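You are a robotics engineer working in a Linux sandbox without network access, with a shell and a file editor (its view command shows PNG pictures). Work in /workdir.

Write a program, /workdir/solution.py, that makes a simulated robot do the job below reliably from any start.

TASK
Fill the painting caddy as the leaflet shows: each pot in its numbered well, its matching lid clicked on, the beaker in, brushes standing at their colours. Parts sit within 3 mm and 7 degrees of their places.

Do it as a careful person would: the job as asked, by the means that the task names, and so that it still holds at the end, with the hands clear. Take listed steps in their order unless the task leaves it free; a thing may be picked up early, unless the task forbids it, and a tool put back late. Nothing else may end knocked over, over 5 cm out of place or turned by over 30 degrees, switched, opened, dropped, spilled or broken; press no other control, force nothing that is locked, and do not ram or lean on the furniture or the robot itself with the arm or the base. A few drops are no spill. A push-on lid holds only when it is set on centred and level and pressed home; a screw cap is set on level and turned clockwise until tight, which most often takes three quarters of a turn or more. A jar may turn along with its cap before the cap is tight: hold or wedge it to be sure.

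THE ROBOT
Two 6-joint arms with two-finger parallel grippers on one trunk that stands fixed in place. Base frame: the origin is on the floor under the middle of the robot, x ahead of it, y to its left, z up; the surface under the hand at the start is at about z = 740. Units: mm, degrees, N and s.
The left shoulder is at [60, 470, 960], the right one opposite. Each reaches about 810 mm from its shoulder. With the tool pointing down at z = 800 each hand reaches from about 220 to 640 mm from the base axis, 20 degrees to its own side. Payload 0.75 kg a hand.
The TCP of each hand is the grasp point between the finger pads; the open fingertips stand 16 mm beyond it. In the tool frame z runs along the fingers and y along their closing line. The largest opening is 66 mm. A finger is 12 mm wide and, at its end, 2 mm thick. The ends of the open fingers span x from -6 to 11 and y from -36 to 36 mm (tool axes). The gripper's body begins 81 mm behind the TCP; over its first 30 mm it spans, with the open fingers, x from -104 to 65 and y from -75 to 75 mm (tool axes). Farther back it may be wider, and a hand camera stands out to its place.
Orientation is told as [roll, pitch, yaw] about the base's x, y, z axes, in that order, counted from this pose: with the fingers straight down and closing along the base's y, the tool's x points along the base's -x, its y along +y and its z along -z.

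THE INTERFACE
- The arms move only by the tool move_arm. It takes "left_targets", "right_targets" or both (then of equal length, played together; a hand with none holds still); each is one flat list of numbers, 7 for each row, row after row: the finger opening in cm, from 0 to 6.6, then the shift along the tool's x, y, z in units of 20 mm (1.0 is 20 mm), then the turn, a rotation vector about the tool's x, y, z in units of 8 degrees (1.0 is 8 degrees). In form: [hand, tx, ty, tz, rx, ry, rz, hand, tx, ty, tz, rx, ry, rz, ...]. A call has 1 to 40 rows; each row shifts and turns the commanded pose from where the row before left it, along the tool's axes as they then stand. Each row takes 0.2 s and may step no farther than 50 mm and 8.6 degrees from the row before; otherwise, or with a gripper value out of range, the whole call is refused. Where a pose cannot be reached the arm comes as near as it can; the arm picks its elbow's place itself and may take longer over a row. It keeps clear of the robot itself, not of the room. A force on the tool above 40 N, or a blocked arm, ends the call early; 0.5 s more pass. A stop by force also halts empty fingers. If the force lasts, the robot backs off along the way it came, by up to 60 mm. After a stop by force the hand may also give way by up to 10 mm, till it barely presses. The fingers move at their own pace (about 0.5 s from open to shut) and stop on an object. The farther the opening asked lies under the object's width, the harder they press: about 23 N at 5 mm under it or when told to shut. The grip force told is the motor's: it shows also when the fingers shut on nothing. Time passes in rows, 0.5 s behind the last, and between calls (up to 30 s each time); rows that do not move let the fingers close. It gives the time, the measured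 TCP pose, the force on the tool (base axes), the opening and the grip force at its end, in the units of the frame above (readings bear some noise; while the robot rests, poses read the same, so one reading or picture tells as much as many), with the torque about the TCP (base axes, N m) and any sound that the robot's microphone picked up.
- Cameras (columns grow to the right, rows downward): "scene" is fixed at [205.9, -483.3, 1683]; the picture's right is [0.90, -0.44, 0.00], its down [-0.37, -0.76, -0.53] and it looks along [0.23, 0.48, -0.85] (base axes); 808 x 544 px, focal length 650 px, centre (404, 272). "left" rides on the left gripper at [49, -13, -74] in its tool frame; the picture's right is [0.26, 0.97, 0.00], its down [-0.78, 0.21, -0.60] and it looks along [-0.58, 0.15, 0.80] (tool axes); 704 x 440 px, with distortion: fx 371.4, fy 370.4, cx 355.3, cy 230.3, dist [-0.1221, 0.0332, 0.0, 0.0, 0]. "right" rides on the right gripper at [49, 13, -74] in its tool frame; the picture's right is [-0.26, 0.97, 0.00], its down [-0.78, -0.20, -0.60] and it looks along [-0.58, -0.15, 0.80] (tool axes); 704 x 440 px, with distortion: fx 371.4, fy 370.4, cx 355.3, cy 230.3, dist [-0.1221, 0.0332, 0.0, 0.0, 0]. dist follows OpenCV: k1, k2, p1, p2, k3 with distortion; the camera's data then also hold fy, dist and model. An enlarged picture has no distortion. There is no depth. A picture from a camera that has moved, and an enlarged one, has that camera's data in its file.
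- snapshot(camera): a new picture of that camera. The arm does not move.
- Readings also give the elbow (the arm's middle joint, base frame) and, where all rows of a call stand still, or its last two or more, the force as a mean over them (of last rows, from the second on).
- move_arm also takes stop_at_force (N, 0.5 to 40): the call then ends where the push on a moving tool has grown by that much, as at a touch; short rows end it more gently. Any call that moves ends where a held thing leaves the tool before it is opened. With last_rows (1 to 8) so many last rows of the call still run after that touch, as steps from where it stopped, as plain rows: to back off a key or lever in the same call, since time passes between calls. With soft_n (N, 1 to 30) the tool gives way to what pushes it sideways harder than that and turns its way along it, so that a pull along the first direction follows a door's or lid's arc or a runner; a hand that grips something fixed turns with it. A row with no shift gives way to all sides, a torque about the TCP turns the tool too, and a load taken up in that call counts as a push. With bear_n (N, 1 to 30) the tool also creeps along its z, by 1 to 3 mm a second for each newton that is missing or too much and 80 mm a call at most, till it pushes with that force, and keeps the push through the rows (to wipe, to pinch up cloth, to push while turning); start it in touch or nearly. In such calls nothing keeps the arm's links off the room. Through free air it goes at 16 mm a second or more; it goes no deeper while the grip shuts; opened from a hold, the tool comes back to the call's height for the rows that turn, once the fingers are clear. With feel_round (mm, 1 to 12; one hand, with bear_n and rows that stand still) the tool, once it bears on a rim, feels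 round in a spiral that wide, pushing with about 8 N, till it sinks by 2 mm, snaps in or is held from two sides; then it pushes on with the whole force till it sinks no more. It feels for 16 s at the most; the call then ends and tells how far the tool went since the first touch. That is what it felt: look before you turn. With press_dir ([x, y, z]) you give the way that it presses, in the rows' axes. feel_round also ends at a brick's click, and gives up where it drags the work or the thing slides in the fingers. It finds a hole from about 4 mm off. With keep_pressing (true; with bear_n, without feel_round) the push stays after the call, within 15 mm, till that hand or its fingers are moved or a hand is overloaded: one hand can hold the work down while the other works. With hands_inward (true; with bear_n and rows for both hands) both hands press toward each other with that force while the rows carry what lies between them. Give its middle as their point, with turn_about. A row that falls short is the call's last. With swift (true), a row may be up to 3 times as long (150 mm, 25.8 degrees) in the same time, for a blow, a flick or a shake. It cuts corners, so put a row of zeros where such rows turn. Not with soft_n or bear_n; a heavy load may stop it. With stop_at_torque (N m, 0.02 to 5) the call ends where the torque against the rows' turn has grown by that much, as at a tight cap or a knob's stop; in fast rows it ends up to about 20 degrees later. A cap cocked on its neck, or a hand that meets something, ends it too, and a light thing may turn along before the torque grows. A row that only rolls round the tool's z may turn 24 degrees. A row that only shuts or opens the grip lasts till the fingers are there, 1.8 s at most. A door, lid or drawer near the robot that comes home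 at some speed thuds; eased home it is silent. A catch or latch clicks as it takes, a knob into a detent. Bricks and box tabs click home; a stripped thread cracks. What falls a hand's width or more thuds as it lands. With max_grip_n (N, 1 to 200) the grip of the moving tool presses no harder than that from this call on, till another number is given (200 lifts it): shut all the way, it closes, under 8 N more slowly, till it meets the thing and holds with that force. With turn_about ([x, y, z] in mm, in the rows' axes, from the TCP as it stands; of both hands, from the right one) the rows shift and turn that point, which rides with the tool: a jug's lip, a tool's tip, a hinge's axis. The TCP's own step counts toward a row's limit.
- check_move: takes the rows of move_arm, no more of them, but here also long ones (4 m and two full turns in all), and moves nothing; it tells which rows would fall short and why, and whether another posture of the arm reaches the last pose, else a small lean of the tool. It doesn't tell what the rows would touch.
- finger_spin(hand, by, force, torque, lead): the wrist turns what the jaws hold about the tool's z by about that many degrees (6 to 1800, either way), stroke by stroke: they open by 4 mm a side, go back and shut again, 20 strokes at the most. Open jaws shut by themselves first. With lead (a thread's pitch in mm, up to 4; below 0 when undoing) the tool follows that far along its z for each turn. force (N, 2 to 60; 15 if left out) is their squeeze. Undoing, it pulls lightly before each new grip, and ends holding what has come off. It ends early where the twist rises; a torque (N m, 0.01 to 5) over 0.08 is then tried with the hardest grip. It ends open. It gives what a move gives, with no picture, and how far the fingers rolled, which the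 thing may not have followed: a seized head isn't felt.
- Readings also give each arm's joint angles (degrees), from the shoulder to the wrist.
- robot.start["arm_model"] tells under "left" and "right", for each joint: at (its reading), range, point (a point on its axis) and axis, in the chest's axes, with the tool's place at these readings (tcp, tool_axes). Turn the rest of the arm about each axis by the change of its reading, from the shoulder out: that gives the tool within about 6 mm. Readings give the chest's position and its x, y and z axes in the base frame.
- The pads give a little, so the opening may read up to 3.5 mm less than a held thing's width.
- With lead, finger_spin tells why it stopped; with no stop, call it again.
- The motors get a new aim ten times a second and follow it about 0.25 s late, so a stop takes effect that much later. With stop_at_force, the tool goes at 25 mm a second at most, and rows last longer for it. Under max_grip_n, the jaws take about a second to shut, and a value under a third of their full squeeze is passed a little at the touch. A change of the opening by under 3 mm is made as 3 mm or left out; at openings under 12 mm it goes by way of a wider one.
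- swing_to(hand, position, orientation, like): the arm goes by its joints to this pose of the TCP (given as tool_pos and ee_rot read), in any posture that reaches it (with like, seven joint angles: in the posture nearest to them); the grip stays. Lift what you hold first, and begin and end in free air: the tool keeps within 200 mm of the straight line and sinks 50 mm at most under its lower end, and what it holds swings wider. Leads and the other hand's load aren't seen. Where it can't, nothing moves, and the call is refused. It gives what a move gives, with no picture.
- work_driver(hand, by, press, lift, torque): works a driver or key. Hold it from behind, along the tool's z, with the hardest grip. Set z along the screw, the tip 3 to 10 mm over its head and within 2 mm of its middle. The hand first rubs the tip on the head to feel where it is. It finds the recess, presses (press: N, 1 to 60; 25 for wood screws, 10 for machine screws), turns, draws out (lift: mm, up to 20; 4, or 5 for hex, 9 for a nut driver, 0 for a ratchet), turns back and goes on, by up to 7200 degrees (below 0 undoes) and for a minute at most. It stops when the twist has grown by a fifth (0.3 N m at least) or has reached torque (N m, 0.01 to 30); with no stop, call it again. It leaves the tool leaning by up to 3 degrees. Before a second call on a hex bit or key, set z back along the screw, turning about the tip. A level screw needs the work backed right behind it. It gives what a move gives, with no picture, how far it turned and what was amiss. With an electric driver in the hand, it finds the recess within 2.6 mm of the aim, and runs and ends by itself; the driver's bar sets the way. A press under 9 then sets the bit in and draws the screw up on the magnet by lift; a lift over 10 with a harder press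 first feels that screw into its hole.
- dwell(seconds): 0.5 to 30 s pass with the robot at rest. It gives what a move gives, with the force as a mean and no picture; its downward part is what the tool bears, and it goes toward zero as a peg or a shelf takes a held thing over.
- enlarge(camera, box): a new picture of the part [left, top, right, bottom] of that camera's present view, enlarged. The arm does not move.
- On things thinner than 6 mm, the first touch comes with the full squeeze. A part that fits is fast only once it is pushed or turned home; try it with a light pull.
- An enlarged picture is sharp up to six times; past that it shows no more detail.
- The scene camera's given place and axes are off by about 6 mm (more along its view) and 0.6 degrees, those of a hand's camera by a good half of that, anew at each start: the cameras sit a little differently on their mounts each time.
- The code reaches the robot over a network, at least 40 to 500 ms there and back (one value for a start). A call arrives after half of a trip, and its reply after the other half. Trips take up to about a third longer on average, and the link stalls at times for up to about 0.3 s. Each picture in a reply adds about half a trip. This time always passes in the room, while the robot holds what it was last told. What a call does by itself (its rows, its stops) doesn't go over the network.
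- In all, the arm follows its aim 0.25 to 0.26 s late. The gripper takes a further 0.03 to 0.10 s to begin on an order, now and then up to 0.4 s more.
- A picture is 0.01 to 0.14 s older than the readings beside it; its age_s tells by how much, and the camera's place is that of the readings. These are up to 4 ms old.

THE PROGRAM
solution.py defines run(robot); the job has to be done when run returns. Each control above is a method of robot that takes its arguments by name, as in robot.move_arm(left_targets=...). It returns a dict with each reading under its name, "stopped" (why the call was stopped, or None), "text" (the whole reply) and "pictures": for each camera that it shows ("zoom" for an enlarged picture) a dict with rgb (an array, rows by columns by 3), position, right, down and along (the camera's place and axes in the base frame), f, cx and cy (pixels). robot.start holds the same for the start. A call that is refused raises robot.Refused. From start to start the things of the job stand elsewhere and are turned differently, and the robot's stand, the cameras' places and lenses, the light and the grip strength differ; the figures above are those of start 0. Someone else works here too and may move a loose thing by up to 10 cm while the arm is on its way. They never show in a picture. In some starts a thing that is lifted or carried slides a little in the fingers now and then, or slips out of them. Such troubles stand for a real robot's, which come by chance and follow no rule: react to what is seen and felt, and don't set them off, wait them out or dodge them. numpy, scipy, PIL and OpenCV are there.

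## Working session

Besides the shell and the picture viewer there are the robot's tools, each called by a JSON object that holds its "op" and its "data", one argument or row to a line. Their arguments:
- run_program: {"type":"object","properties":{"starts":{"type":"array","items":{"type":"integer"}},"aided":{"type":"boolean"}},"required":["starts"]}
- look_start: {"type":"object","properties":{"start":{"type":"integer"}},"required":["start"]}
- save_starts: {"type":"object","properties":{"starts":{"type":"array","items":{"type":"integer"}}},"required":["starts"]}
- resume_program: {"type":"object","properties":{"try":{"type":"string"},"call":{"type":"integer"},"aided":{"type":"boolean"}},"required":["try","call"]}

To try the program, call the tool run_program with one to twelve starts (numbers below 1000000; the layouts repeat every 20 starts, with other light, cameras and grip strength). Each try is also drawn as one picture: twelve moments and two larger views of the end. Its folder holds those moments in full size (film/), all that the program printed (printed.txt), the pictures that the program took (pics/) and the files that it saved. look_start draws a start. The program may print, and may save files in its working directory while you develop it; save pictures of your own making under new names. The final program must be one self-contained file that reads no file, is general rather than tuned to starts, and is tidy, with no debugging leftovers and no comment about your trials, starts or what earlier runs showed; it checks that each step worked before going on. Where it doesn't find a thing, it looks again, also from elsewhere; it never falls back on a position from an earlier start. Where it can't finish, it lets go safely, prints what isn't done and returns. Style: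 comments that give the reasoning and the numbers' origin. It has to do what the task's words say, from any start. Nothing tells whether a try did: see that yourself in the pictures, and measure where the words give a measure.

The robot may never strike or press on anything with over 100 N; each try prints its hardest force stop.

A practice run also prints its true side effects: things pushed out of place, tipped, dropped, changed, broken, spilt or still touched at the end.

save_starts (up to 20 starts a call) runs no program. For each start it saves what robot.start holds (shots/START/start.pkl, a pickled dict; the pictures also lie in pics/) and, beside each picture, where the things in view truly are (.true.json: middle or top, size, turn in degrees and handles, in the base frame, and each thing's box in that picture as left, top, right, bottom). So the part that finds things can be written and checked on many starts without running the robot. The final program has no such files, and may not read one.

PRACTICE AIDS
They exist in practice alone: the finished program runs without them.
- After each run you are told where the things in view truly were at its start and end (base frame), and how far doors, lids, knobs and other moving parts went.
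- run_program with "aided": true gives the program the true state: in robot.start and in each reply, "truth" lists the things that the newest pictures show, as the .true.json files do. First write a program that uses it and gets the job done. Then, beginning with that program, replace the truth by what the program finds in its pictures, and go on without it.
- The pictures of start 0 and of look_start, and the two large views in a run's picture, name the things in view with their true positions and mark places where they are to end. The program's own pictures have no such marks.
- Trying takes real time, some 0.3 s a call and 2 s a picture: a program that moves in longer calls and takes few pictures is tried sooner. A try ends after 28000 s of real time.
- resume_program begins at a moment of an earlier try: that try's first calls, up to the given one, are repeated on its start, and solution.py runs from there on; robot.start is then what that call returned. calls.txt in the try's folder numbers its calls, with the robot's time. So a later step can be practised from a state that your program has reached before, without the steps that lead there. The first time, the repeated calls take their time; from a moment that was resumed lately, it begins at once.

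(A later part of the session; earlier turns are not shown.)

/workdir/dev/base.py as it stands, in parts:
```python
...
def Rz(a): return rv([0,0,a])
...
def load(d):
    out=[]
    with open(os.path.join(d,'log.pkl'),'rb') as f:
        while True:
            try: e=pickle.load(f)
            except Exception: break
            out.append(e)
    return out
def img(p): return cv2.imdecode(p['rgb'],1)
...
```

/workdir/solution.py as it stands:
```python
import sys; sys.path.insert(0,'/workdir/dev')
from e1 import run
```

{"op": "run_program", "data": {
  "starts": [0,1,4],
  "aided": true
}}

```text
start 0: the program ran to its end; ended at 79 s after 56 calls; force stops 0; side effects: none; picture: runs/004_start0/film.png
truly, at the start (base frame, mm): painting caddy middle [569.0, 119.0, 764.0], turned -90.0 degrees; yellow paint pot middle [617.0, 434.0, 758.0], turned -98.0 degrees; orange paint pot middle [412.0, 464.0, 758.0], turned -72.0 degrees; red paint pot middle [606.0, 523.0, 758.0], turned -56.0 degrees; pink paint pot middle [392.0, 295.0, 758.0], turned -135.0 degrees; purple paint pot middle [503.0, 530.0, 758.0], turned -95.0 degrees; blue paint pot middle [529.0, 384.0, 758.0], turned -33.0 degrees; green paint pot middle [448.0, 395.0, 758.0], turned -84.0 degrees; black paint pot middle [558.0, 326.0, 758.0], turned -92.0 degrees; rinse beaker middle [701.0, 379.0, 775.0], turned -99.0 degrees; teal class brush middle [624.0, -332.0, 756.0], turned -96.0 degrees; white class brush middle [620.0, -376.0, 756.0], turned -96.0 degrees; orange class brush middle [629.0, -287.0, 756.0], turned -96.0 degrees; yellow pot lid middle [525.0, -202.0, 745.0], turned -80.0 degrees; orange pot lid middle [655.0, -87.0, 745.0], turned -73.0 degrees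; red pot lid middle [432.0, -4.0, 745.0], turned -113.0 degrees
truly, at the end (base frame, mm): painting caddy middle [569.0, 119.0, 764.0], turned -90.0 degrees; yellow paint pot middle [617.0, 434.0, 758.0], turned -98.0 degrees; orange paint pot middle [412.0, 464.0, 758.0], turned -72.0 degrees; red paint pot middle [606.0, 523.0, 758.0], turned -56.0 degrees; pink paint pot middle [392.0, 295.0, 758.0], turned -135.0 degrees; purple paint pot middle [503.0, 530.0, 758.0], turned -95.0 degrees; blue paint pot middle [529.0, 384.0, 758.0], turned -33.0 degrees; green paint pot middle [448.0, 395.0, 758.0], turned -84.0 degrees; black paint pot middle [558.0, 326.0, 758.0], turned -92.0 degrees; rinse beaker middle [701.0, 379.0, 775.0], turned -99.0 degrees; teal class brush middle [624.0, -332.0, 756.0], turned -96.0 degrees; white class brush middle [620.0, -376.0, 756.0], turned -96.0 degrees; orange class brush middle [629.0, -287.0, 756.0], turned -96.0 degrees; yellow pot lid middle [525.0, -202.0, 745.0], turned -80.0 degrees; orange pot lid middle [655.0, -87.0, 745.0], turned -73.0 degrees; red pot lid middle [432.0, -4.0, 745.0], turned -113.0 degrees
[329.9 398.5 995. ] [0.3, 1.0, 0.2]
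[ 330.1 -399.2  994.6] [-0.3, 1.0, 0.0]
left [-4.4  3.2 -9.2] [0.5 1.  0.6] [29.7, 17.7, 0.0, 89.2, 0.0, 74.3, 0.4] [-8.1, 4.2, -1.4]
left [-4.8  3.3 -9. ] [0.6 1.  0.5] [29.7, 29.6, 0.0, 88.4, 0.0, 63.2, 0.3] [-7.5, 4.9, 1.5]
left [ -2.8   4.4 -17. ] [ 1.   1.8 -0.1] [31.3, 29.3, 0.0, 91.1, -5.4, 52.9, 29.3] [8.0, -4.6, -3.0]
left [ -3.7   4.6 -16.5] [1.3 2.2 0.9] [30.9, 26.8, 0.0, 87.2, -3.2, 78.1, -17.1] [2.7, -1.3, -3.3]
left [-3.7 -0.2 -9.7] [ 0.8  1.6 -0.8] [29.9, 3.5, 0.0, 122.4, 0.5, 35.9, -1.0] [6.8, -4.1, -2.3]
left [-7.   3.7 -8.6] [ 0.9  1.4 -0.2] [29.8, 23.5, 0.0, 109.4, -0.1, 18.9, -0.1] [-5.1, 4.0, 3.2]
left [-1.6  1.5 -4.7] [ 0.7  0.4 -0.1] [29.8, 26.4, 0.0, 114.8, 2.6, -5.4, -2.9] [0.6, -1.2, 3.2]
left [ -4.    2.9 -18.1] [1.  1.9 0.7] [29.9, 18.2, 0.0, 113.2, -4.7, 5.7, -174.7] [2.0, -1.2, -4.5]
left [ -4.3   3.8 -22.7] [1.7 2.1 0.6] [30.0, 14.5, 0.0, 107.8, -3.2, 15.4, -176.6] [1.2, 0.5, -5.2]
left [ -2.2  -1.4 -13.5] [ 1.3  1.4 -0.8] [30.0, 7.7, 0.0, 116.0, 0.6, 13.2, -91.4] [7.0, -4.5, -2.7]
left [-4.1  0.3 -7.3] [ 0.7  1.2 -0.8] [30.0, 18.1, 0.0, 88.3, 0.0, 75.1, -0.6] [-7.0, 4.0, -0.2]
right [ -2.3  -2.4 -12.1] [-1.   1.1 -0.4] [43.8, 39.9, 0.0, 52.8, 0.0, 88.9, 0.3] [-9.1, -8.9, -1.5]
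right [ -4.5  -4.1 -11.8] [-1.1  1.2 -0.2] [43.9, 51.0, 0.0, 49.5, 0.0, 81.1, 0.2] [-12.5, -9.8, 0.5]
right [ -5.4  -2.5 -24.7] [-1.7  1.7  0.1] [42.6, 49.6, 0.0, 54.9, 4.6, 69.0, -27.7] [13.0, 12.1, -2.9]
right [ -5.3  -2.4 -22.1] [-1.8  2.1  0.4] [42.8, 49.0, 0.0, 48.4, 3.3, 94.9, 18.5] [-2.5, -2.9, -4.9]
right [ -1.6  -3.3 -15.6] [-1.4  1.4 -0.6] [43.8, 20.1, 0.0, 99.1, -0.3, 42.7, 0.6] [8.0, 6.6, -1.8]
right [ -5.5  -6.1 -12.7] [-1.4  1.3 -0.1] [43.8, 39.0, 0.0, 81.4, -0.2, 31.6, 0.2] [-6.4, -7.7, 2.3]
right [-1.3 -1.2 -6.6] [-0.8  0.8 -0.1] [43.9, 40.0, 0.0, 87.8, -0.4, 8.3, 0.4] [2.2, 0.8, 2.6]
right [ -3.4  -4.8 -26.4] [-1.9  1.7 -1.4] [44.2, 34.2, 0.0, 86.6, -4.4, 16.8, -174.7] [4.5, 4.4, -4.2]
right [ -8.   -8.9 -56.3] [-2.3  1.9 -1.3] [44.2, 33.0, 0.0, 84.2, -3.8, 20.8, -175.5] [-0.7, -0.1, -4.6]
right [ -6.3  -6.  -46.9] [-2.1  0.9 -1.2] [44.5, 25.8, 0.0, 95.2, -6.8, 16.3, -82.8] [8.0, 7.2, -1.8]
right [-10.2  -3.  -35.6] [-1.5  0.5 -0.2] [44.7, 38.8, 0.0, 59.4, -0.8, 83.3, 1.1] [-10.3, -10.1, -1.6]

start 1: the program ran to its end; ended at 71 s after 56 calls; force stops 0; side effects: none; picture: runs/004_start1/film.png
truly, at the start (base frame, mm): painting caddy middle [587.0, 88.0, 764.0], turned -86.0 degrees; yellow paint pot middle [554.0, 396.0, 758.0], turned -89.0 degrees; orange paint pot middle [365.0, 422.0, 758.0], turned -115.0 degrees; red paint pot middle [458.0, 456.0, 758.0], turned -52.0 degrees; pink paint pot middle [381.0, 273.0, 758.0], turned -144.0 degrees; purple paint pot middle [599.0, 535.0, 758.0], turned -114.0 degrees; blue paint pot middle [588.0, 468.0, 758.0], turned -71.0 degrees; green paint pot middle [460.0, 366.0, 758.0], turned -136.0 degrees; black paint pot middle [508.0, 296.0, 758.0], turned -63.0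 degrees; rinse beaker middle [618.0, 315.0, 775.0], turned -103.0 degrees; teal class brush middle [655.0, -314.0, 756.0], turned -120.0 degrees; white class brush middle [633.0, -352.0, 756.0], turned -120.0 degrees; orange class brush middle [678.0, -275.0, 756.0], turned -120.0 degrees; yellow pot lid middle [527.0, -227.0, 745.0], turned -91.0 degrees; orange pot lid middle [666.0, -120.0, 745.0], turned -81.0 degrees; red pot lid middle [443.0, -59.0, 745.0], turned -115.0 degrees
truly, at the end (base frame, mm): painting caddy middle [587.0, 88.0, 764.0], turned -86.0 degrees; yellow paint pot middle [554.0, 396.0, 758.0], turned -89.0 degrees; orange paint pot middle [365.0, 422.0, 758.0], turned -115.0 degrees; red paint pot middle [458.0, 456.0, 758.0], turned -52.0 degrees; pink paint pot middle [381.0, 273.0, 758.0], turned -144.0 degrees; purple paint pot middle [599.0, 535.0, 758.0], turned -114.0 degrees; blue paint pot middle [588.0, 468.0, 758.0], turned -71.0 degrees; green paint pot middle [460.0, 366.0, 758.0], turned -136.0 degrees; black paint pot middle [508.0, 296.0, 758.0], turned -63.0 degrees; rinse beaker middle [618.0, 315.0, 775.0], turned -103.0 degrees; teal class brush middle [655.0, -314.0, 756.0], turned -120.0 degrees; white class brush middle [633.0, -352.0, 756.0], turned -120.0 degrees; orange class brush middle [678.0, -275.0, 756.0], turned -120.0 degrees; yellow pot lid middle [527.0, -227.0, 745.0], turned -91.0 degrees; orange pot lid middle [666.0, -120.0, 745.0], turned -81.0 degrees; red pot lid middle [443.0, -59.0, 745.0], turned -115.0 degrees
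[330.1 398.6 995.5] [0.1, 1.1, -0.1]
[ 329.7 -401.5  994.7] [-0.3, 1.0, -0.1]
left [-1.3  3.7 -7.5] [0.9 1.2 0.7] [31.1, 24.2, 0.0, 78.7, 0.0, 78.6, 0.4] [-9.0, 5.6, -1.5]
left [ -4.2   4.6 -10.3] [0.9 1.3 0.6] [31.2, 35.5, 0.0, 78.1, 0.0, 68.0, 0.4] [-8.3, 6.0, 0.8]
left [ -3.2   4.9 -17.9] [ 1.1  1.8 -0.1] [32.8, 34.6, 0.0, 81.8, -5.2, 56.8, 28.7] [7.9, -5.5, -2.5]
left [ -7.2   4.  -19. ] [1.6 2.4 0.5] [32.8, 32.4, 0.0, 78.2, -3.2, 81.8, -17.4] [-1.9, 1.2, -4.1]
left [ -3.4  -0.3 -11.3] [ 1.1  1.7 -0.8] [31.6, 8.8, 0.0, 115.4, 0.3, 37.8, -0.8] [7.3, -4.9, -0.9]
left [-9.2  2.5 -9.3] [ 1.   1.6 -0.1] [31.8, 27.8, 0.0, 101.6, -0.5, 22.5, 0.7] [-7.0, 4.9, 1.7]
left [-3.3 -1.5 -4.7] [ 0.5  1.  -0.3] [31.7, 30.3, 0.0, 106.7, -2.1, -0.9, 2.1] [2.5, -1.4, 3.4]
left [ -4.3   5.3 -21.8] [1.3 2.3 1.1] [31.4, 23.0, 0.0, 105.6, -4.3, 9.0, -175.0] [0.0, -0.5, -5.0]
left [ -4.5   3.6 -25.2] [1.6 2.3 1. ] [31.7, 19.8, 0.0, 100.2, -3.2, 17.9, -176.2] [-1.0, 0.3, -5.4]
left [ -2.8  -0.  -15.5] [ 1.   1.7 -0.2] [31.5, 12.8, 0.0, 109.1, 0.2, 15.0, -90.3] [8.6, -4.4, -2.0]
left [-5.1  1.3 -8.5] [ 1.   1.  -0.6] [31.7, 23.8, 0.0, 79.5, -0.3, 78.1, -0.3] [-9.7, 5.2, -1.0]
right [ 0.4 -5.6 -8.6] [-1.1  1.1 -0.8] [40.5, 37.8, 0.0, 55.8, -0.1, 88.0, 0.2] [-9.9, -8.9, -2.5]
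right [-3.  -8.8 -9.9] [-1.2  1.3 -0.7] [40.5, 48.4, 0.0, 54.1, 0.0, 79.4, 0.2] [-9.4, -9.2, 0.6]
right [ -6.3  -1.9 -22. ] [-1.9  1.9 -0. ] [39.8, 47.6, 0.0, 58.4, 4.5, 67.9, -27.6] [9.2, 7.7, -1.1]
right [ -4.9  -2.8 -23.4] [-1.9  2.   0.2] [40.0, 46.8, 0.0, 52.9, 3.0, 92.6, 18.5] [0.6, -0.7, -4.4]
right [ -0.9  -4.2 -14. ] [-1.3  1.5 -0.5] [40.7, 18.7, 0.0, 101.1, -0.1, 42.2, 0.2] [7.6, 5.8, -1.3]
right [ -4.9  -8.1 -10.9] [-1.3  1.4 -0.3] [40.8, 37.4, 0.0, 84.1, -0.3, 30.5, 0.3] [-7.6, -5.8, 1.6]
right [-0.4 -3.8 -6.6] [-0.5  0.8 -0.5] [40.8, 38.7, 0.0, 90.5, -0.8, 6.7, 1.0] [0.7, 2.0, 3.0]
right [ -3.5  -5.1 -25.1] [-2.1  2.  -1.4] [41.3, 32.8, 0.0, 88.7, -4.7, 16.4, -174.5] [1.9, 1.5, -3.6]
right [ -5.6  -5.6 -37.3] [-2.3  1.9 -1.3] [41.5, 30.7, 0.0, 84.2, -4.0, 23.1, -175.4] [-0.5, -0.9, -4.5]
right [ -3.5  -3.  -28.7] [-2.2  1.  -0.9] [41.6, 23.5, 0.0, 95.0, -5.8, 18.8, -84.1] [9.1, 5.4, -1.7]
right [ -8.1   1.6 -17.9] [-1.5  0.4 -0.2] [42.0, 37.4, 0.0, 58.4, -0.8, 85.6, 1.2] [-11.0, -8.8, -1.8]

start 4: the program ran to its end; ended at 84 s after 56 calls; force stops 0; side effects: none; picture: runs/004_start4/film.png
truly, at the start (base frame, mm): painting caddy middle [570.0, 86.0, 764.0], turned -96.0 degrees; yellow paint pot middle [572.0, 396.0, 758.0], turned -100.0 degrees; orange paint pot middle [410.0, 386.0, 758.0], turned -128.0 degrees; red paint pot middle [412.0, 455.0, 758.0], turned -28.0 degrees; pink paint pot middle [395.0, 271.0, 758.0], turned -107.0 degrees; purple paint pot middle [402.0, 522.0, 758.0], turned -120.0 degrees; blue paint pot middle [471.0, 456.0, 758.0], turned -54.0 degrees; green paint pot middle [484.0, 336.0, 758.0], turned -142.0 degrees; black paint pot middle [557.0, 311.0, 758.0], turned -81.0 degrees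; rinse beaker middle [666.0, 397.0, 775.0], turned -67.0 degrees; teal class brush middle [575.0, -321.0, 756.0], turned -72.0 degrees; white class brush middle [589.0, -363.0, 756.0], turned -72.0 degrees; orange class brush middle [561.0, -278.0, 756.0], turned -72.0 degrees; yellow pot lid middle [515.0, -183.0, 745.0], turned -97.0 degrees; orange pot lid middle [650.0, -124.0, 745.0], turned -98.0 degrees; red pot lid middle [344.0, -28.0, 745.0], turned -77.0 degrees
truly, at the end (base frame, mm): painting caddy middle [570.0, 86.0, 764.0], turned -96.0 degrees; yellow paint pot middle [572.0, 396.0, 758.0], turned -100.0 degrees; orange paint pot middle [410.0, 386.0, 758.0], turned -128.0 degrees; red paint pot middle [412.0, 455.0, 758.0], turned -28.0 degrees; pink paint pot middle [395.0, 271.0, 758.0], turned -107.0 degrees; purple paint pot middle [402.0, 522.0, 758.0], turned -120.0 degrees; blue paint pot middle [471.0, 456.0, 758.0], turned -54.0 degrees; green paint pot middle [484.0, 336.0, 758.0], turned -142.0 degrees; black paint pot middle [557.0, 311.0, 758.0], turned -81.0 degrees; rinse beaker middle [666.0, 397.0, 775.0], turned -67.0 degrees; teal class brush middle [575.0, -321.0, 756.0], turned -72.0 degrees; white class brush middle [589.0, -363.0, 756.0], turned -72.0 degrees; orange class brush middle [561.0, -278.0, 756.0], turned -72.0 degrees; yellow pot lid middle [515.0, -183.0, 745.0], turned -97.0 degrees; orange pot lid middle [650.0, -124.0, 745.0], turned -98.0 degrees; red pot lid middle [344.0, -28.0, 745.0], turned -77.0 degrees
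[329.7 398.4 994.8] [0.2, 1.1, 0.0]
[ 329.9 -398.1  995.1] [-0.3, 1.3, 0.1]
left [-1.2  2.5 -9.2] [0.8 0.9 0.6] [32.3, 21.6, 0.0, 83.2, -0.2, 76.4, 0.5] [-8.8, 5.7, -2.2]
left [-3.7  4.6 -8.8] [1.  1.2 0.3] [32.3, 32.9, 0.0, 82.5, -0.2, 66.2, 0.2] [-7.7, 5.5, 1.1]
left [ -1.8   4.5 -18. ] [0.9 1.7 0. ] [33.8, 32.5, 0.0, 85.7, -5.2, 55.0, 29.0] [9.9, -5.6, -1.9]
left [ -5.3   5.  -18.9] [1.4 2.1 0.7] [33.7, 29.9, 0.0, 82.5, -3.2, 79.7, -17.3] [-0.4, 0.7, -4.9]
left [-3.4 -1.1 -9.9] [ 1.1  1.3 -0.7] [32.9, 6.6, 0.0, 118.3, -0.1, 36.9, -0.3] [6.4, -5.1, -1.3]
left [-7.6  2.3 -7.5] [ 0.8  1.  -0.2] [32.7, 25.8, 0.0, 105.1, -0.6, 20.5, 0.6] [-3.5, 2.9, 2.4]
left [-3.1 -0.6 -3.1] [ 0.5  0.5 -0.3] [32.7, 28.4, 0.0, 110.5, 0.2, -3.2, -0.4] [0.5, -0.6, 3.9]
left [ -5.7   3.  -20.2] [1.3 2.3 0.6] [32.7, 20.9, 0.0, 108.9, -3.2, 7.7, -176.2] [2.4, -0.9, -4.6]
left [ -3.5   4.  -24.9] [2.  2.1 0.9] [32.7, 17.7, 0.0, 103.3, -4.2, 16.9, -175.7] [0.4, 0.1, -5.3]
left [ -1.8   0.7 -14.4] [ 1.2  1.5 -0.1] [32.5, 10.6, 0.0, 112.1, -0.8, 14.2, -89.4] [6.4, -2.5, -2.5]
left [-4.7 -1.  -8. ] [ 0.9  1.2 -0.8] [32.9, 21.6, 0.0, 82.9, -0.1, 77.0, -0.3] [-4.9, 3.5, 0.4]
right [-4.4 -3.1 -8.9] [-0.9  1.  -0.5] [41.9, 33.6, 0.0, 63.3, 0.0, 84.4, 0.5] [-9.8, -9.1, -2.2]
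right [ -3.7  -3.1 -11.2] [-1.1  1.1 -0.4] [41.8, 45.4, 0.0, 60.1, 0.0, 76.1, 0.4] [-10.7, -9.2, 1.1]
right [ -6.1  -1.1 -21.7] [-1.5  1.8  0.1] [40.6, 44.3, 0.0, 64.6, 4.9, 64.6, -28.1] [12.0, 10.0, -2.4]
right [ -6.4  -2.2 -21.9] [-1.9  2.   0.2] [40.8, 42.8, 0.0, 60.0, 3.2, 89.4, 18.5] [1.3, -0.3, -5.0]
right [ -1.8  -2.7 -12.8] [-1.3  1.4 -0.4] [41.7, 16.4, 0.0, 104.5, -0.2, 41.1, 0.4] [8.0, 6.4, -1.7]
right [ -5.1  -5.3 -10.6] [-1.2  1.3  0.2] [41.7, 35.3, 0.0, 88.1, 0.1, 28.5, -0.4] [-7.1, -6.3, 2.1]
right [-0.  -2.  -6.1] [-0.9  0.6  0. ] [41.7, 36.9, 0.0, 94.1, -2.0, 5.1, 1.7] [0.8, 0.4, 3.3]
right [ -2.8  -5.9 -24.5] [-1.7  2.2 -1.8] [42.0, 30.4, 0.0, 92.9, -4.7, 14.5, -174.0] [0.8, 3.0, -3.8]
right [ -4.5  -6.4 -37.2] [-1.4  2.7 -2.5] [42.1, 28.4, 0.0, 88.3, -3.8, 21.4, -174.1] [-0.7, 1.4, -6.1]
right [ -3.3  -2.4 -26.8] [-2.2  1.  -0.8] [42.5, 21.2, 0.0, 98.5, -6.0, 17.7, -83.9] [7.6, 7.0, -2.5]
right [ -8.1   0.8 -16.6] [-1.4  0.6 -0.4] [42.7, 34.0, 0.0, 64.2, -0.5, 83.4, 1.3] [-10.3, -8.5, -2.0]
```

```bash
cd /workdir; ls -d runs/*; d=$(ls -d runs/*start0 | tail -1); cat $d/printed.txt; for d in $(ls -d runs/* | tail -3); do stat -c '%y %n' $d/solution.py $d/log.pkl; done
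```

```text
runs/002_start0
runs/003_start0
runs/004_start0
runs/004_start1
runs/004_start4
[329.9 398.5 995. ] [0.3, 1.0, 0.2]
[ 330.1 -399.2  994.6] [-0.3, 1.0, 0.0]
left [-4.4  3.2 -9.2] [0.5 1.  0.6] [29.7, 17.7, 0.0, 89.2, 0.0, 74.3, 0.4] [-8.1, 4.2, -1.4]
left [-4.8  3.3 -9. ] [0.6 1.  0.5] [29.7, 29.6, 0.0, 88.4, 0.0, 63.2, 0.3] [-7.5, 4.9, 1.5]
left [ -2.8   4.4 -17. ] [ 1.   1.8 -0.1] [31.3, 29.3, 0.0, 91.1, -5.4, 52.9, 29.3] [8.0, -4.6, -3.0]
left [ -3.7   4.6 -16.5] [1.3 2.2 0.9] [30.9, 26.8, 0.0, 87.2, -3.2, 78.1, -17.1] [2.7, -1.3, -3.3]
left [-3.7 -0.2 -9.7] [ 0.8  1.6 -0.8] [29.9, 3.5, 0.0, 122.4, 0.5, 35.9, -1.0] [6.8, -4.1, -2.3]
left [-7.   3.7 -8.6] [ 0.9  1.4 -0.2] [29.8, 23.5, 0.0, 109.4, -0.1, 18.9, -0.1] [-5.1, 4.0, 3.2]
left [-1.6  1.5 -4.7] [ 0.7  0.4 -0.1] [29.8, 26.4, 0.0, 114.8, 2.6, -5.4, -2.9] [0.6, -1.2, 3.2]
left [ -4.    2.9 -18.1] [1.  1.9 0.7] [29.9, 18.2, 0.0, 113.2, -4.7, 5.7, -174.7] [2.0, -1.2, -4.5]
left [ -4.3   3.8 -22.7] [1.7 2.1 0.6] [30.0, 14.5, 0.0, 107.8, -3.2, 15.4, -176.6] [1.2, 0.5, -5.2]
left [ -2.2  -1.4 -13.5] [ 1.3  1.4 -0.8] [30.0, 7.7, 0.0, 116.0, 0.6, 13.2, -91.4] [7.0, -4.5, -2.7]
left [-4.1  0.3 -7.3] [ 0.7  1.2 -0.8] [30.0, 18.1, 0.0, 88.3, 0.0, 75.1, -0.6] [-7.0, 4.0, -0.2]
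right [ -2.3  -2.4 -12.1] [-1.   1.1 -0.4] [43.8, 39.9, 0.0, 52.8, 0.0, 88.9, 0.3] [-9.1, -8.9, -1.5]
right [ -4.5  -4.1 -11.8] [-1.1  1.2 -0.2] [43.9, 51.0, 0.0, 49.5, 0.0, 81.1, 0.2] [-12.5, -9.8, 0.5]
right [ -5.4  -2.5 -24.7] [-1.7  1.7  0.1] [42.6, 49.6, 0.0, 54.9, 4.6, 69.0, -27.7] [13.0, 12.1, -2.9]
right [ -5.3  -2.4 -22.1] [-1.8  2.1  0.4] [42.8, 49.0, 0.0, 48.4, 3.3, 94.9, 18.5] [-2.5, -2.9, -4.9]
right [ -1.6  -3.3 -15.6] [-1.4  1.4 -0.6] [43.8, 20.1, 0.0, 99.1, -0.3, 42.7, 0.6] [8.0, 6.6, -1.8]
right [ -5.5  -6.1 -12.7] [-1.4  1.3 -0.1] [43.8, 39.0, 0.0, 81.4, -0.2, 31.6, 0.2] [-6.4, -7.7, 2.3]
right [-1.3 -1.2 -6.6] [-0.8  0.8 -0.1] [43.9, 40.0, 0.0, 87.8, -0.4, 8.3, 0.4] [2.2, 0.8, 2.6]
right [ -3.4  -4.8 -26.4] [-1.9  1.7 -1.4] [44.2, 34.2, 0.0, 86.6, -4.4, 16.8, -174.7] [4.5, 4.4, -4.2]
right [ -8.   -8.9 -56.3] [-2.3  1.9 -1.3] [44.2, 33.0, 0.0, 84.2, -3.8, 20.8, -175.5] [-0.7, -0.1, -4.6]
right [ -6.3  -6.  -46.9] [-2.1  0.9 -1.2] [44.5, 25.8, 0.0, 95.2, -6.8, 16.3, -82.8] [8.0, 7.2, -1.8]
right [-10.2  -3.  -35.6] [-1.5  0.5 -0.2] [44.7, 38.8, 0.0, 59.4, -0.8, 83.3, 1.1] [-10.3, -10.1, -1.6]
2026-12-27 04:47:49.213970071 +0000 runs/004_start0/solution.py
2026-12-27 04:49:00.665305326 +0000 runs/004_start0/log.pkl
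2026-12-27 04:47:50.196192123 +0000 runs/004_start1/solution.py
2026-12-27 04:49:00.029600310 +0000 runs/004_start1/log.pkl
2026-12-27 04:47:49.408695240 +0000 runs/004_start4/solution.py
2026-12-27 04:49:04.371354412 +0000 runs/004_start4/log.pkl
```

```bash
cd /workdir; cat > dev/mont.py <<'EOF'
import cv2,numpy as np
def mont(ims,cols,path,scale=1,labels=None):
    ims=[cv2.resize(i,None,fx=scale,fy=scale,interpolation=cv2.INTER_AREA) if scale!=1 else i.copy() for i in ims]
    h=max(i.shape[0] for i in ims); w=max(i.shape[1] for i in ims); rows=-(-len(ims)//cols)
    M=np.zeros((rows*h,cols*w,3),np.uint8)
    for k,i in enumerate(ims):
        cv2.putText(i,str(labels[k] if labels else k),(4,18),0,0.6,(0,255,0),2)
        M[k//cols*h:k//cols*h+i.shape[0],k%cols*w:k%cols*w+i.shape[1]]=i
    cv2.imwrite(path,M)
EOF
cd dev; python3 -c "
from base import *; from mont import *
L=load('../runs/004_start0')
ims=[img(r['pictures']['left']) for n,k,r in L if n=='snapshot' and 'left' in r['pictures']]
mont(ims[:9],3,'../tmp/a.png',0.7)
L=load('../runs/004_start1')
z=[img(r['pictures']['zoom']) for n,k,r in L if n=='enlarge']
L=load('../runs/004_start4')
z2=[img(r['pictures']['zoom']) for n,k,r in L if n=='enlarge']
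mont([z[1],z[4],z2[1],z2[4]],2,'../tmp/b.png',0.9)
L=load('../runs/004_start0')
for n,k,r in L[-14:]:
    if n=='move_arm': print([l for l in r['text'].split('\n') if not l.startswith(('left_','right_','chest','clock'))])
"
```

```text
["right joints allow a turn about the tool's z of: [350.0, 0.0]"]
['right hand out of reach, approached as far as the arm can: row 2 (row 2: joint 6 at its end (1 is at the shoulder); short by 26.0 mm and 1.0 degrees)', "right joints allow a turn about the tool's z of: [350.0, 0.0]"]
["right joints allow a turn about the tool's z of: [260.0, -90.0]"]
["right joints allow a turn about the tool's z of: [170.0, -170.0]"]
["right joints allow a turn about the tool's z of: [150.0, -190.0]"]
```

View /workdir/tmp/a.png

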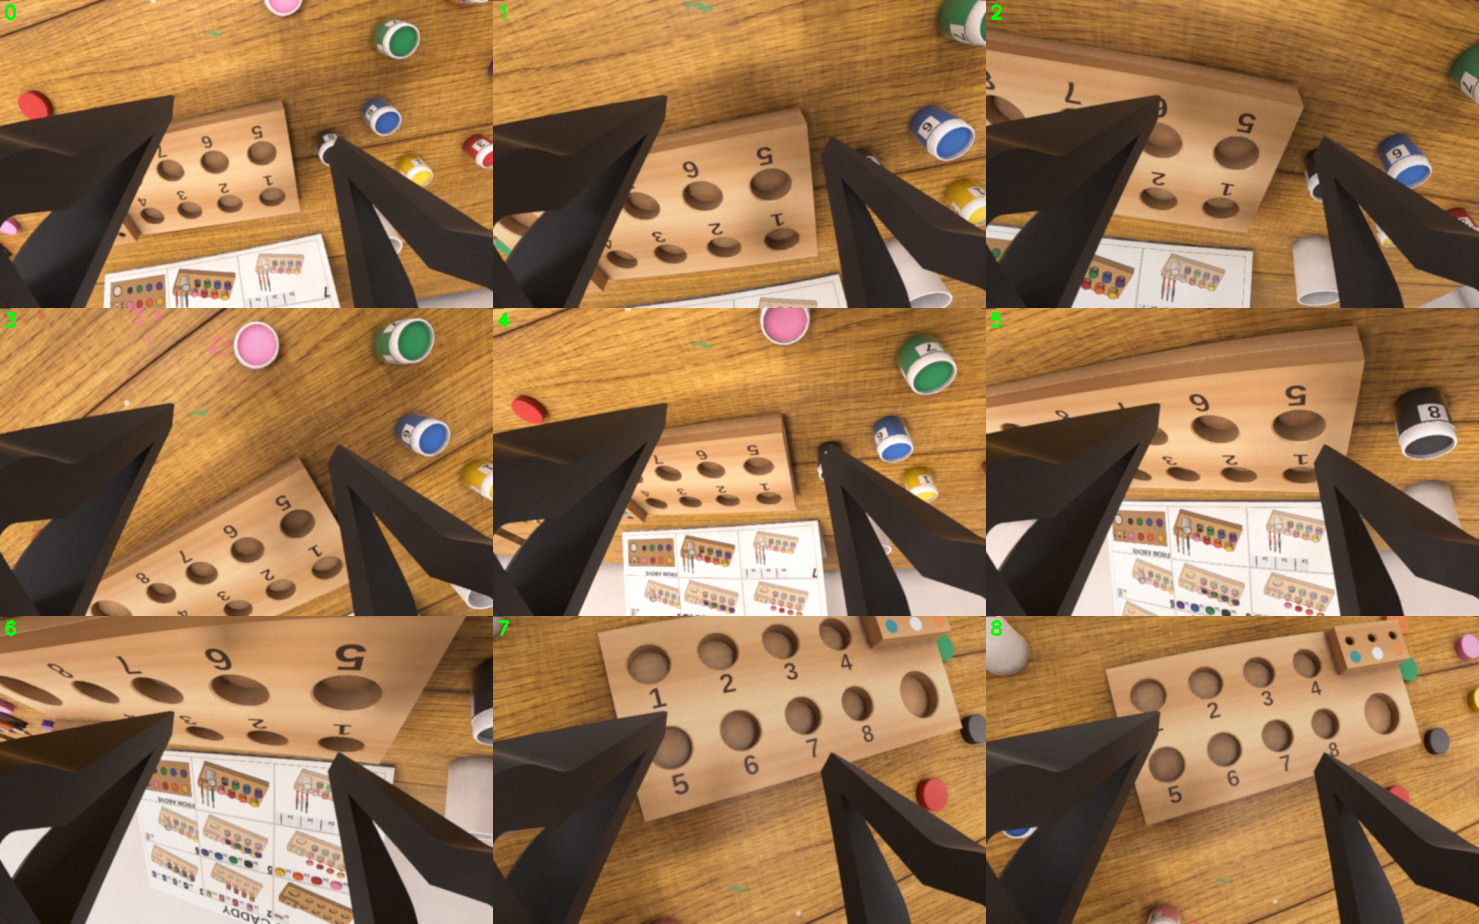

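View /workdir/tmp/b.png

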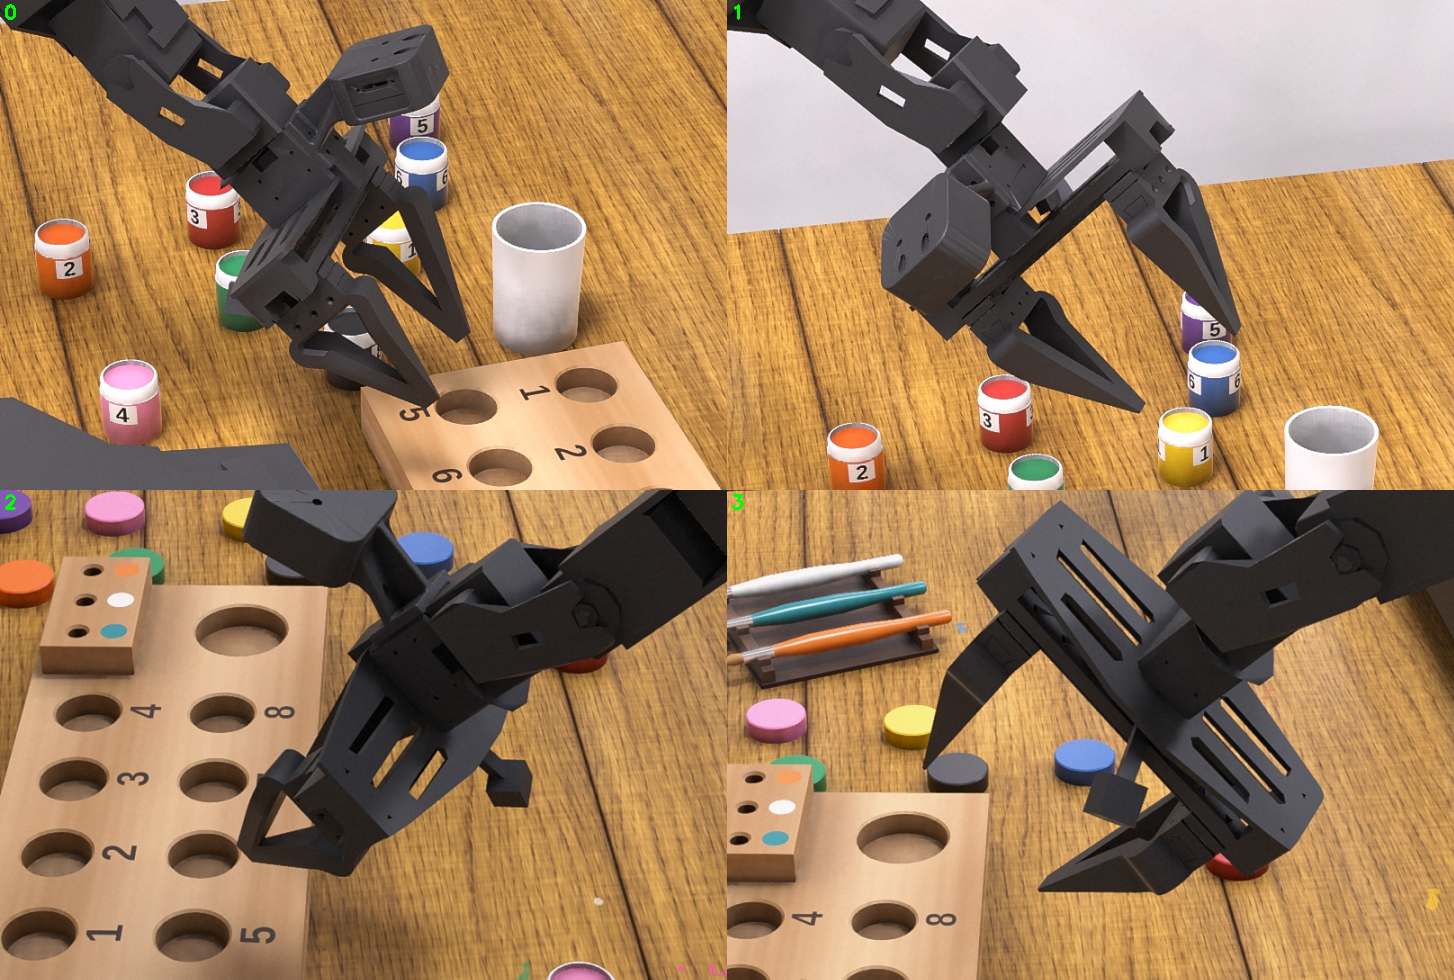

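```bash
cd /workdir/dev; cat > cam.py <<'EOF'
from base import *
class Cam:
    def __init__(s,p):
        s.R=np.array([p['right'],p['down'],p['along']],float).T; u,_,v=np.linalg.svd(s.R); s.R=u@v
        s.p=np.array(p['position'],float); s.fx=p['f']; s.fy=p.get('fy',p['f']); s.cx=p['cx']; s.cy=p['cy']
        s.k=np.array(p['dist'][:2]) if 'dist' in p else np.zeros(2)
    def proj(s,X):
        c=(np.asarray(X,float)-s.p)@s.R; x=c[...,0]/c[...,2]; y=c[...,1]/c[...,2]; r2=x*x+y*y
        d=1+s.k[0]*r2+s.k[1]*r2*r2
        return np.stack([s.cx+s.fx*x*d,s.cy+s.fy*y*d],-1)
def truth(r):
    t=r['truth']; t=t['things'] if isinstance(t,dict) else t
    return {x['name']:x for x in t}
def rectify(im,cam,o,ex,ey,w,h,res):
    xs=(np.arange(int(w/res))*res-w/2); ys=-(np.arange(int(h/res))*res-h/2)
    X=o+xs[None,:,None]*ex+ys[:,None,None]*ey
    m=cam.proj(X).astype(np.float32)
    return cv2.remap(im,m[...,0],m[...,1],cv2.INTER_CUBIC)
EOF
python3 -c "
from cam import *; from mont import *
o=[]
for d,z in (('004_start1',764),('004_start4',764)):
    L=load('../runs/'+d); T=truth(L[0][2])['painting caddy']
    p=[r['pictures']['zoom'] for n,k,r in L if n=='enlarge'][0]
    R=Rz(T['yaw']); c=np.array(T['centre']); c[2]=z
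    im=rectify(img(p),Cam(p),c,R[:,0],R[:,1],400,200,0.25)
    for x in range(-200,200,20): cv2.line(im,(int((x+200)*4),0),(int((x+200)*4),14),(0,0,255),1); cv2.putText(im,str(x),(int((x+200)*4),30),0,0.4,(0,0,255))
    for y in range(-100,100,20): cv2.line(im,(0,int((100-y)*4)),(14,int((100-y)*4)),(0,0,255),1); cv2.putText(im,str(y),(16,int((100-y)*4)),0,0.4,(0,0,255))
    o.append(im)
cv2.imwrite('../tmp/a.png',np.vstack(o))
"
```

```text
(no output)
```

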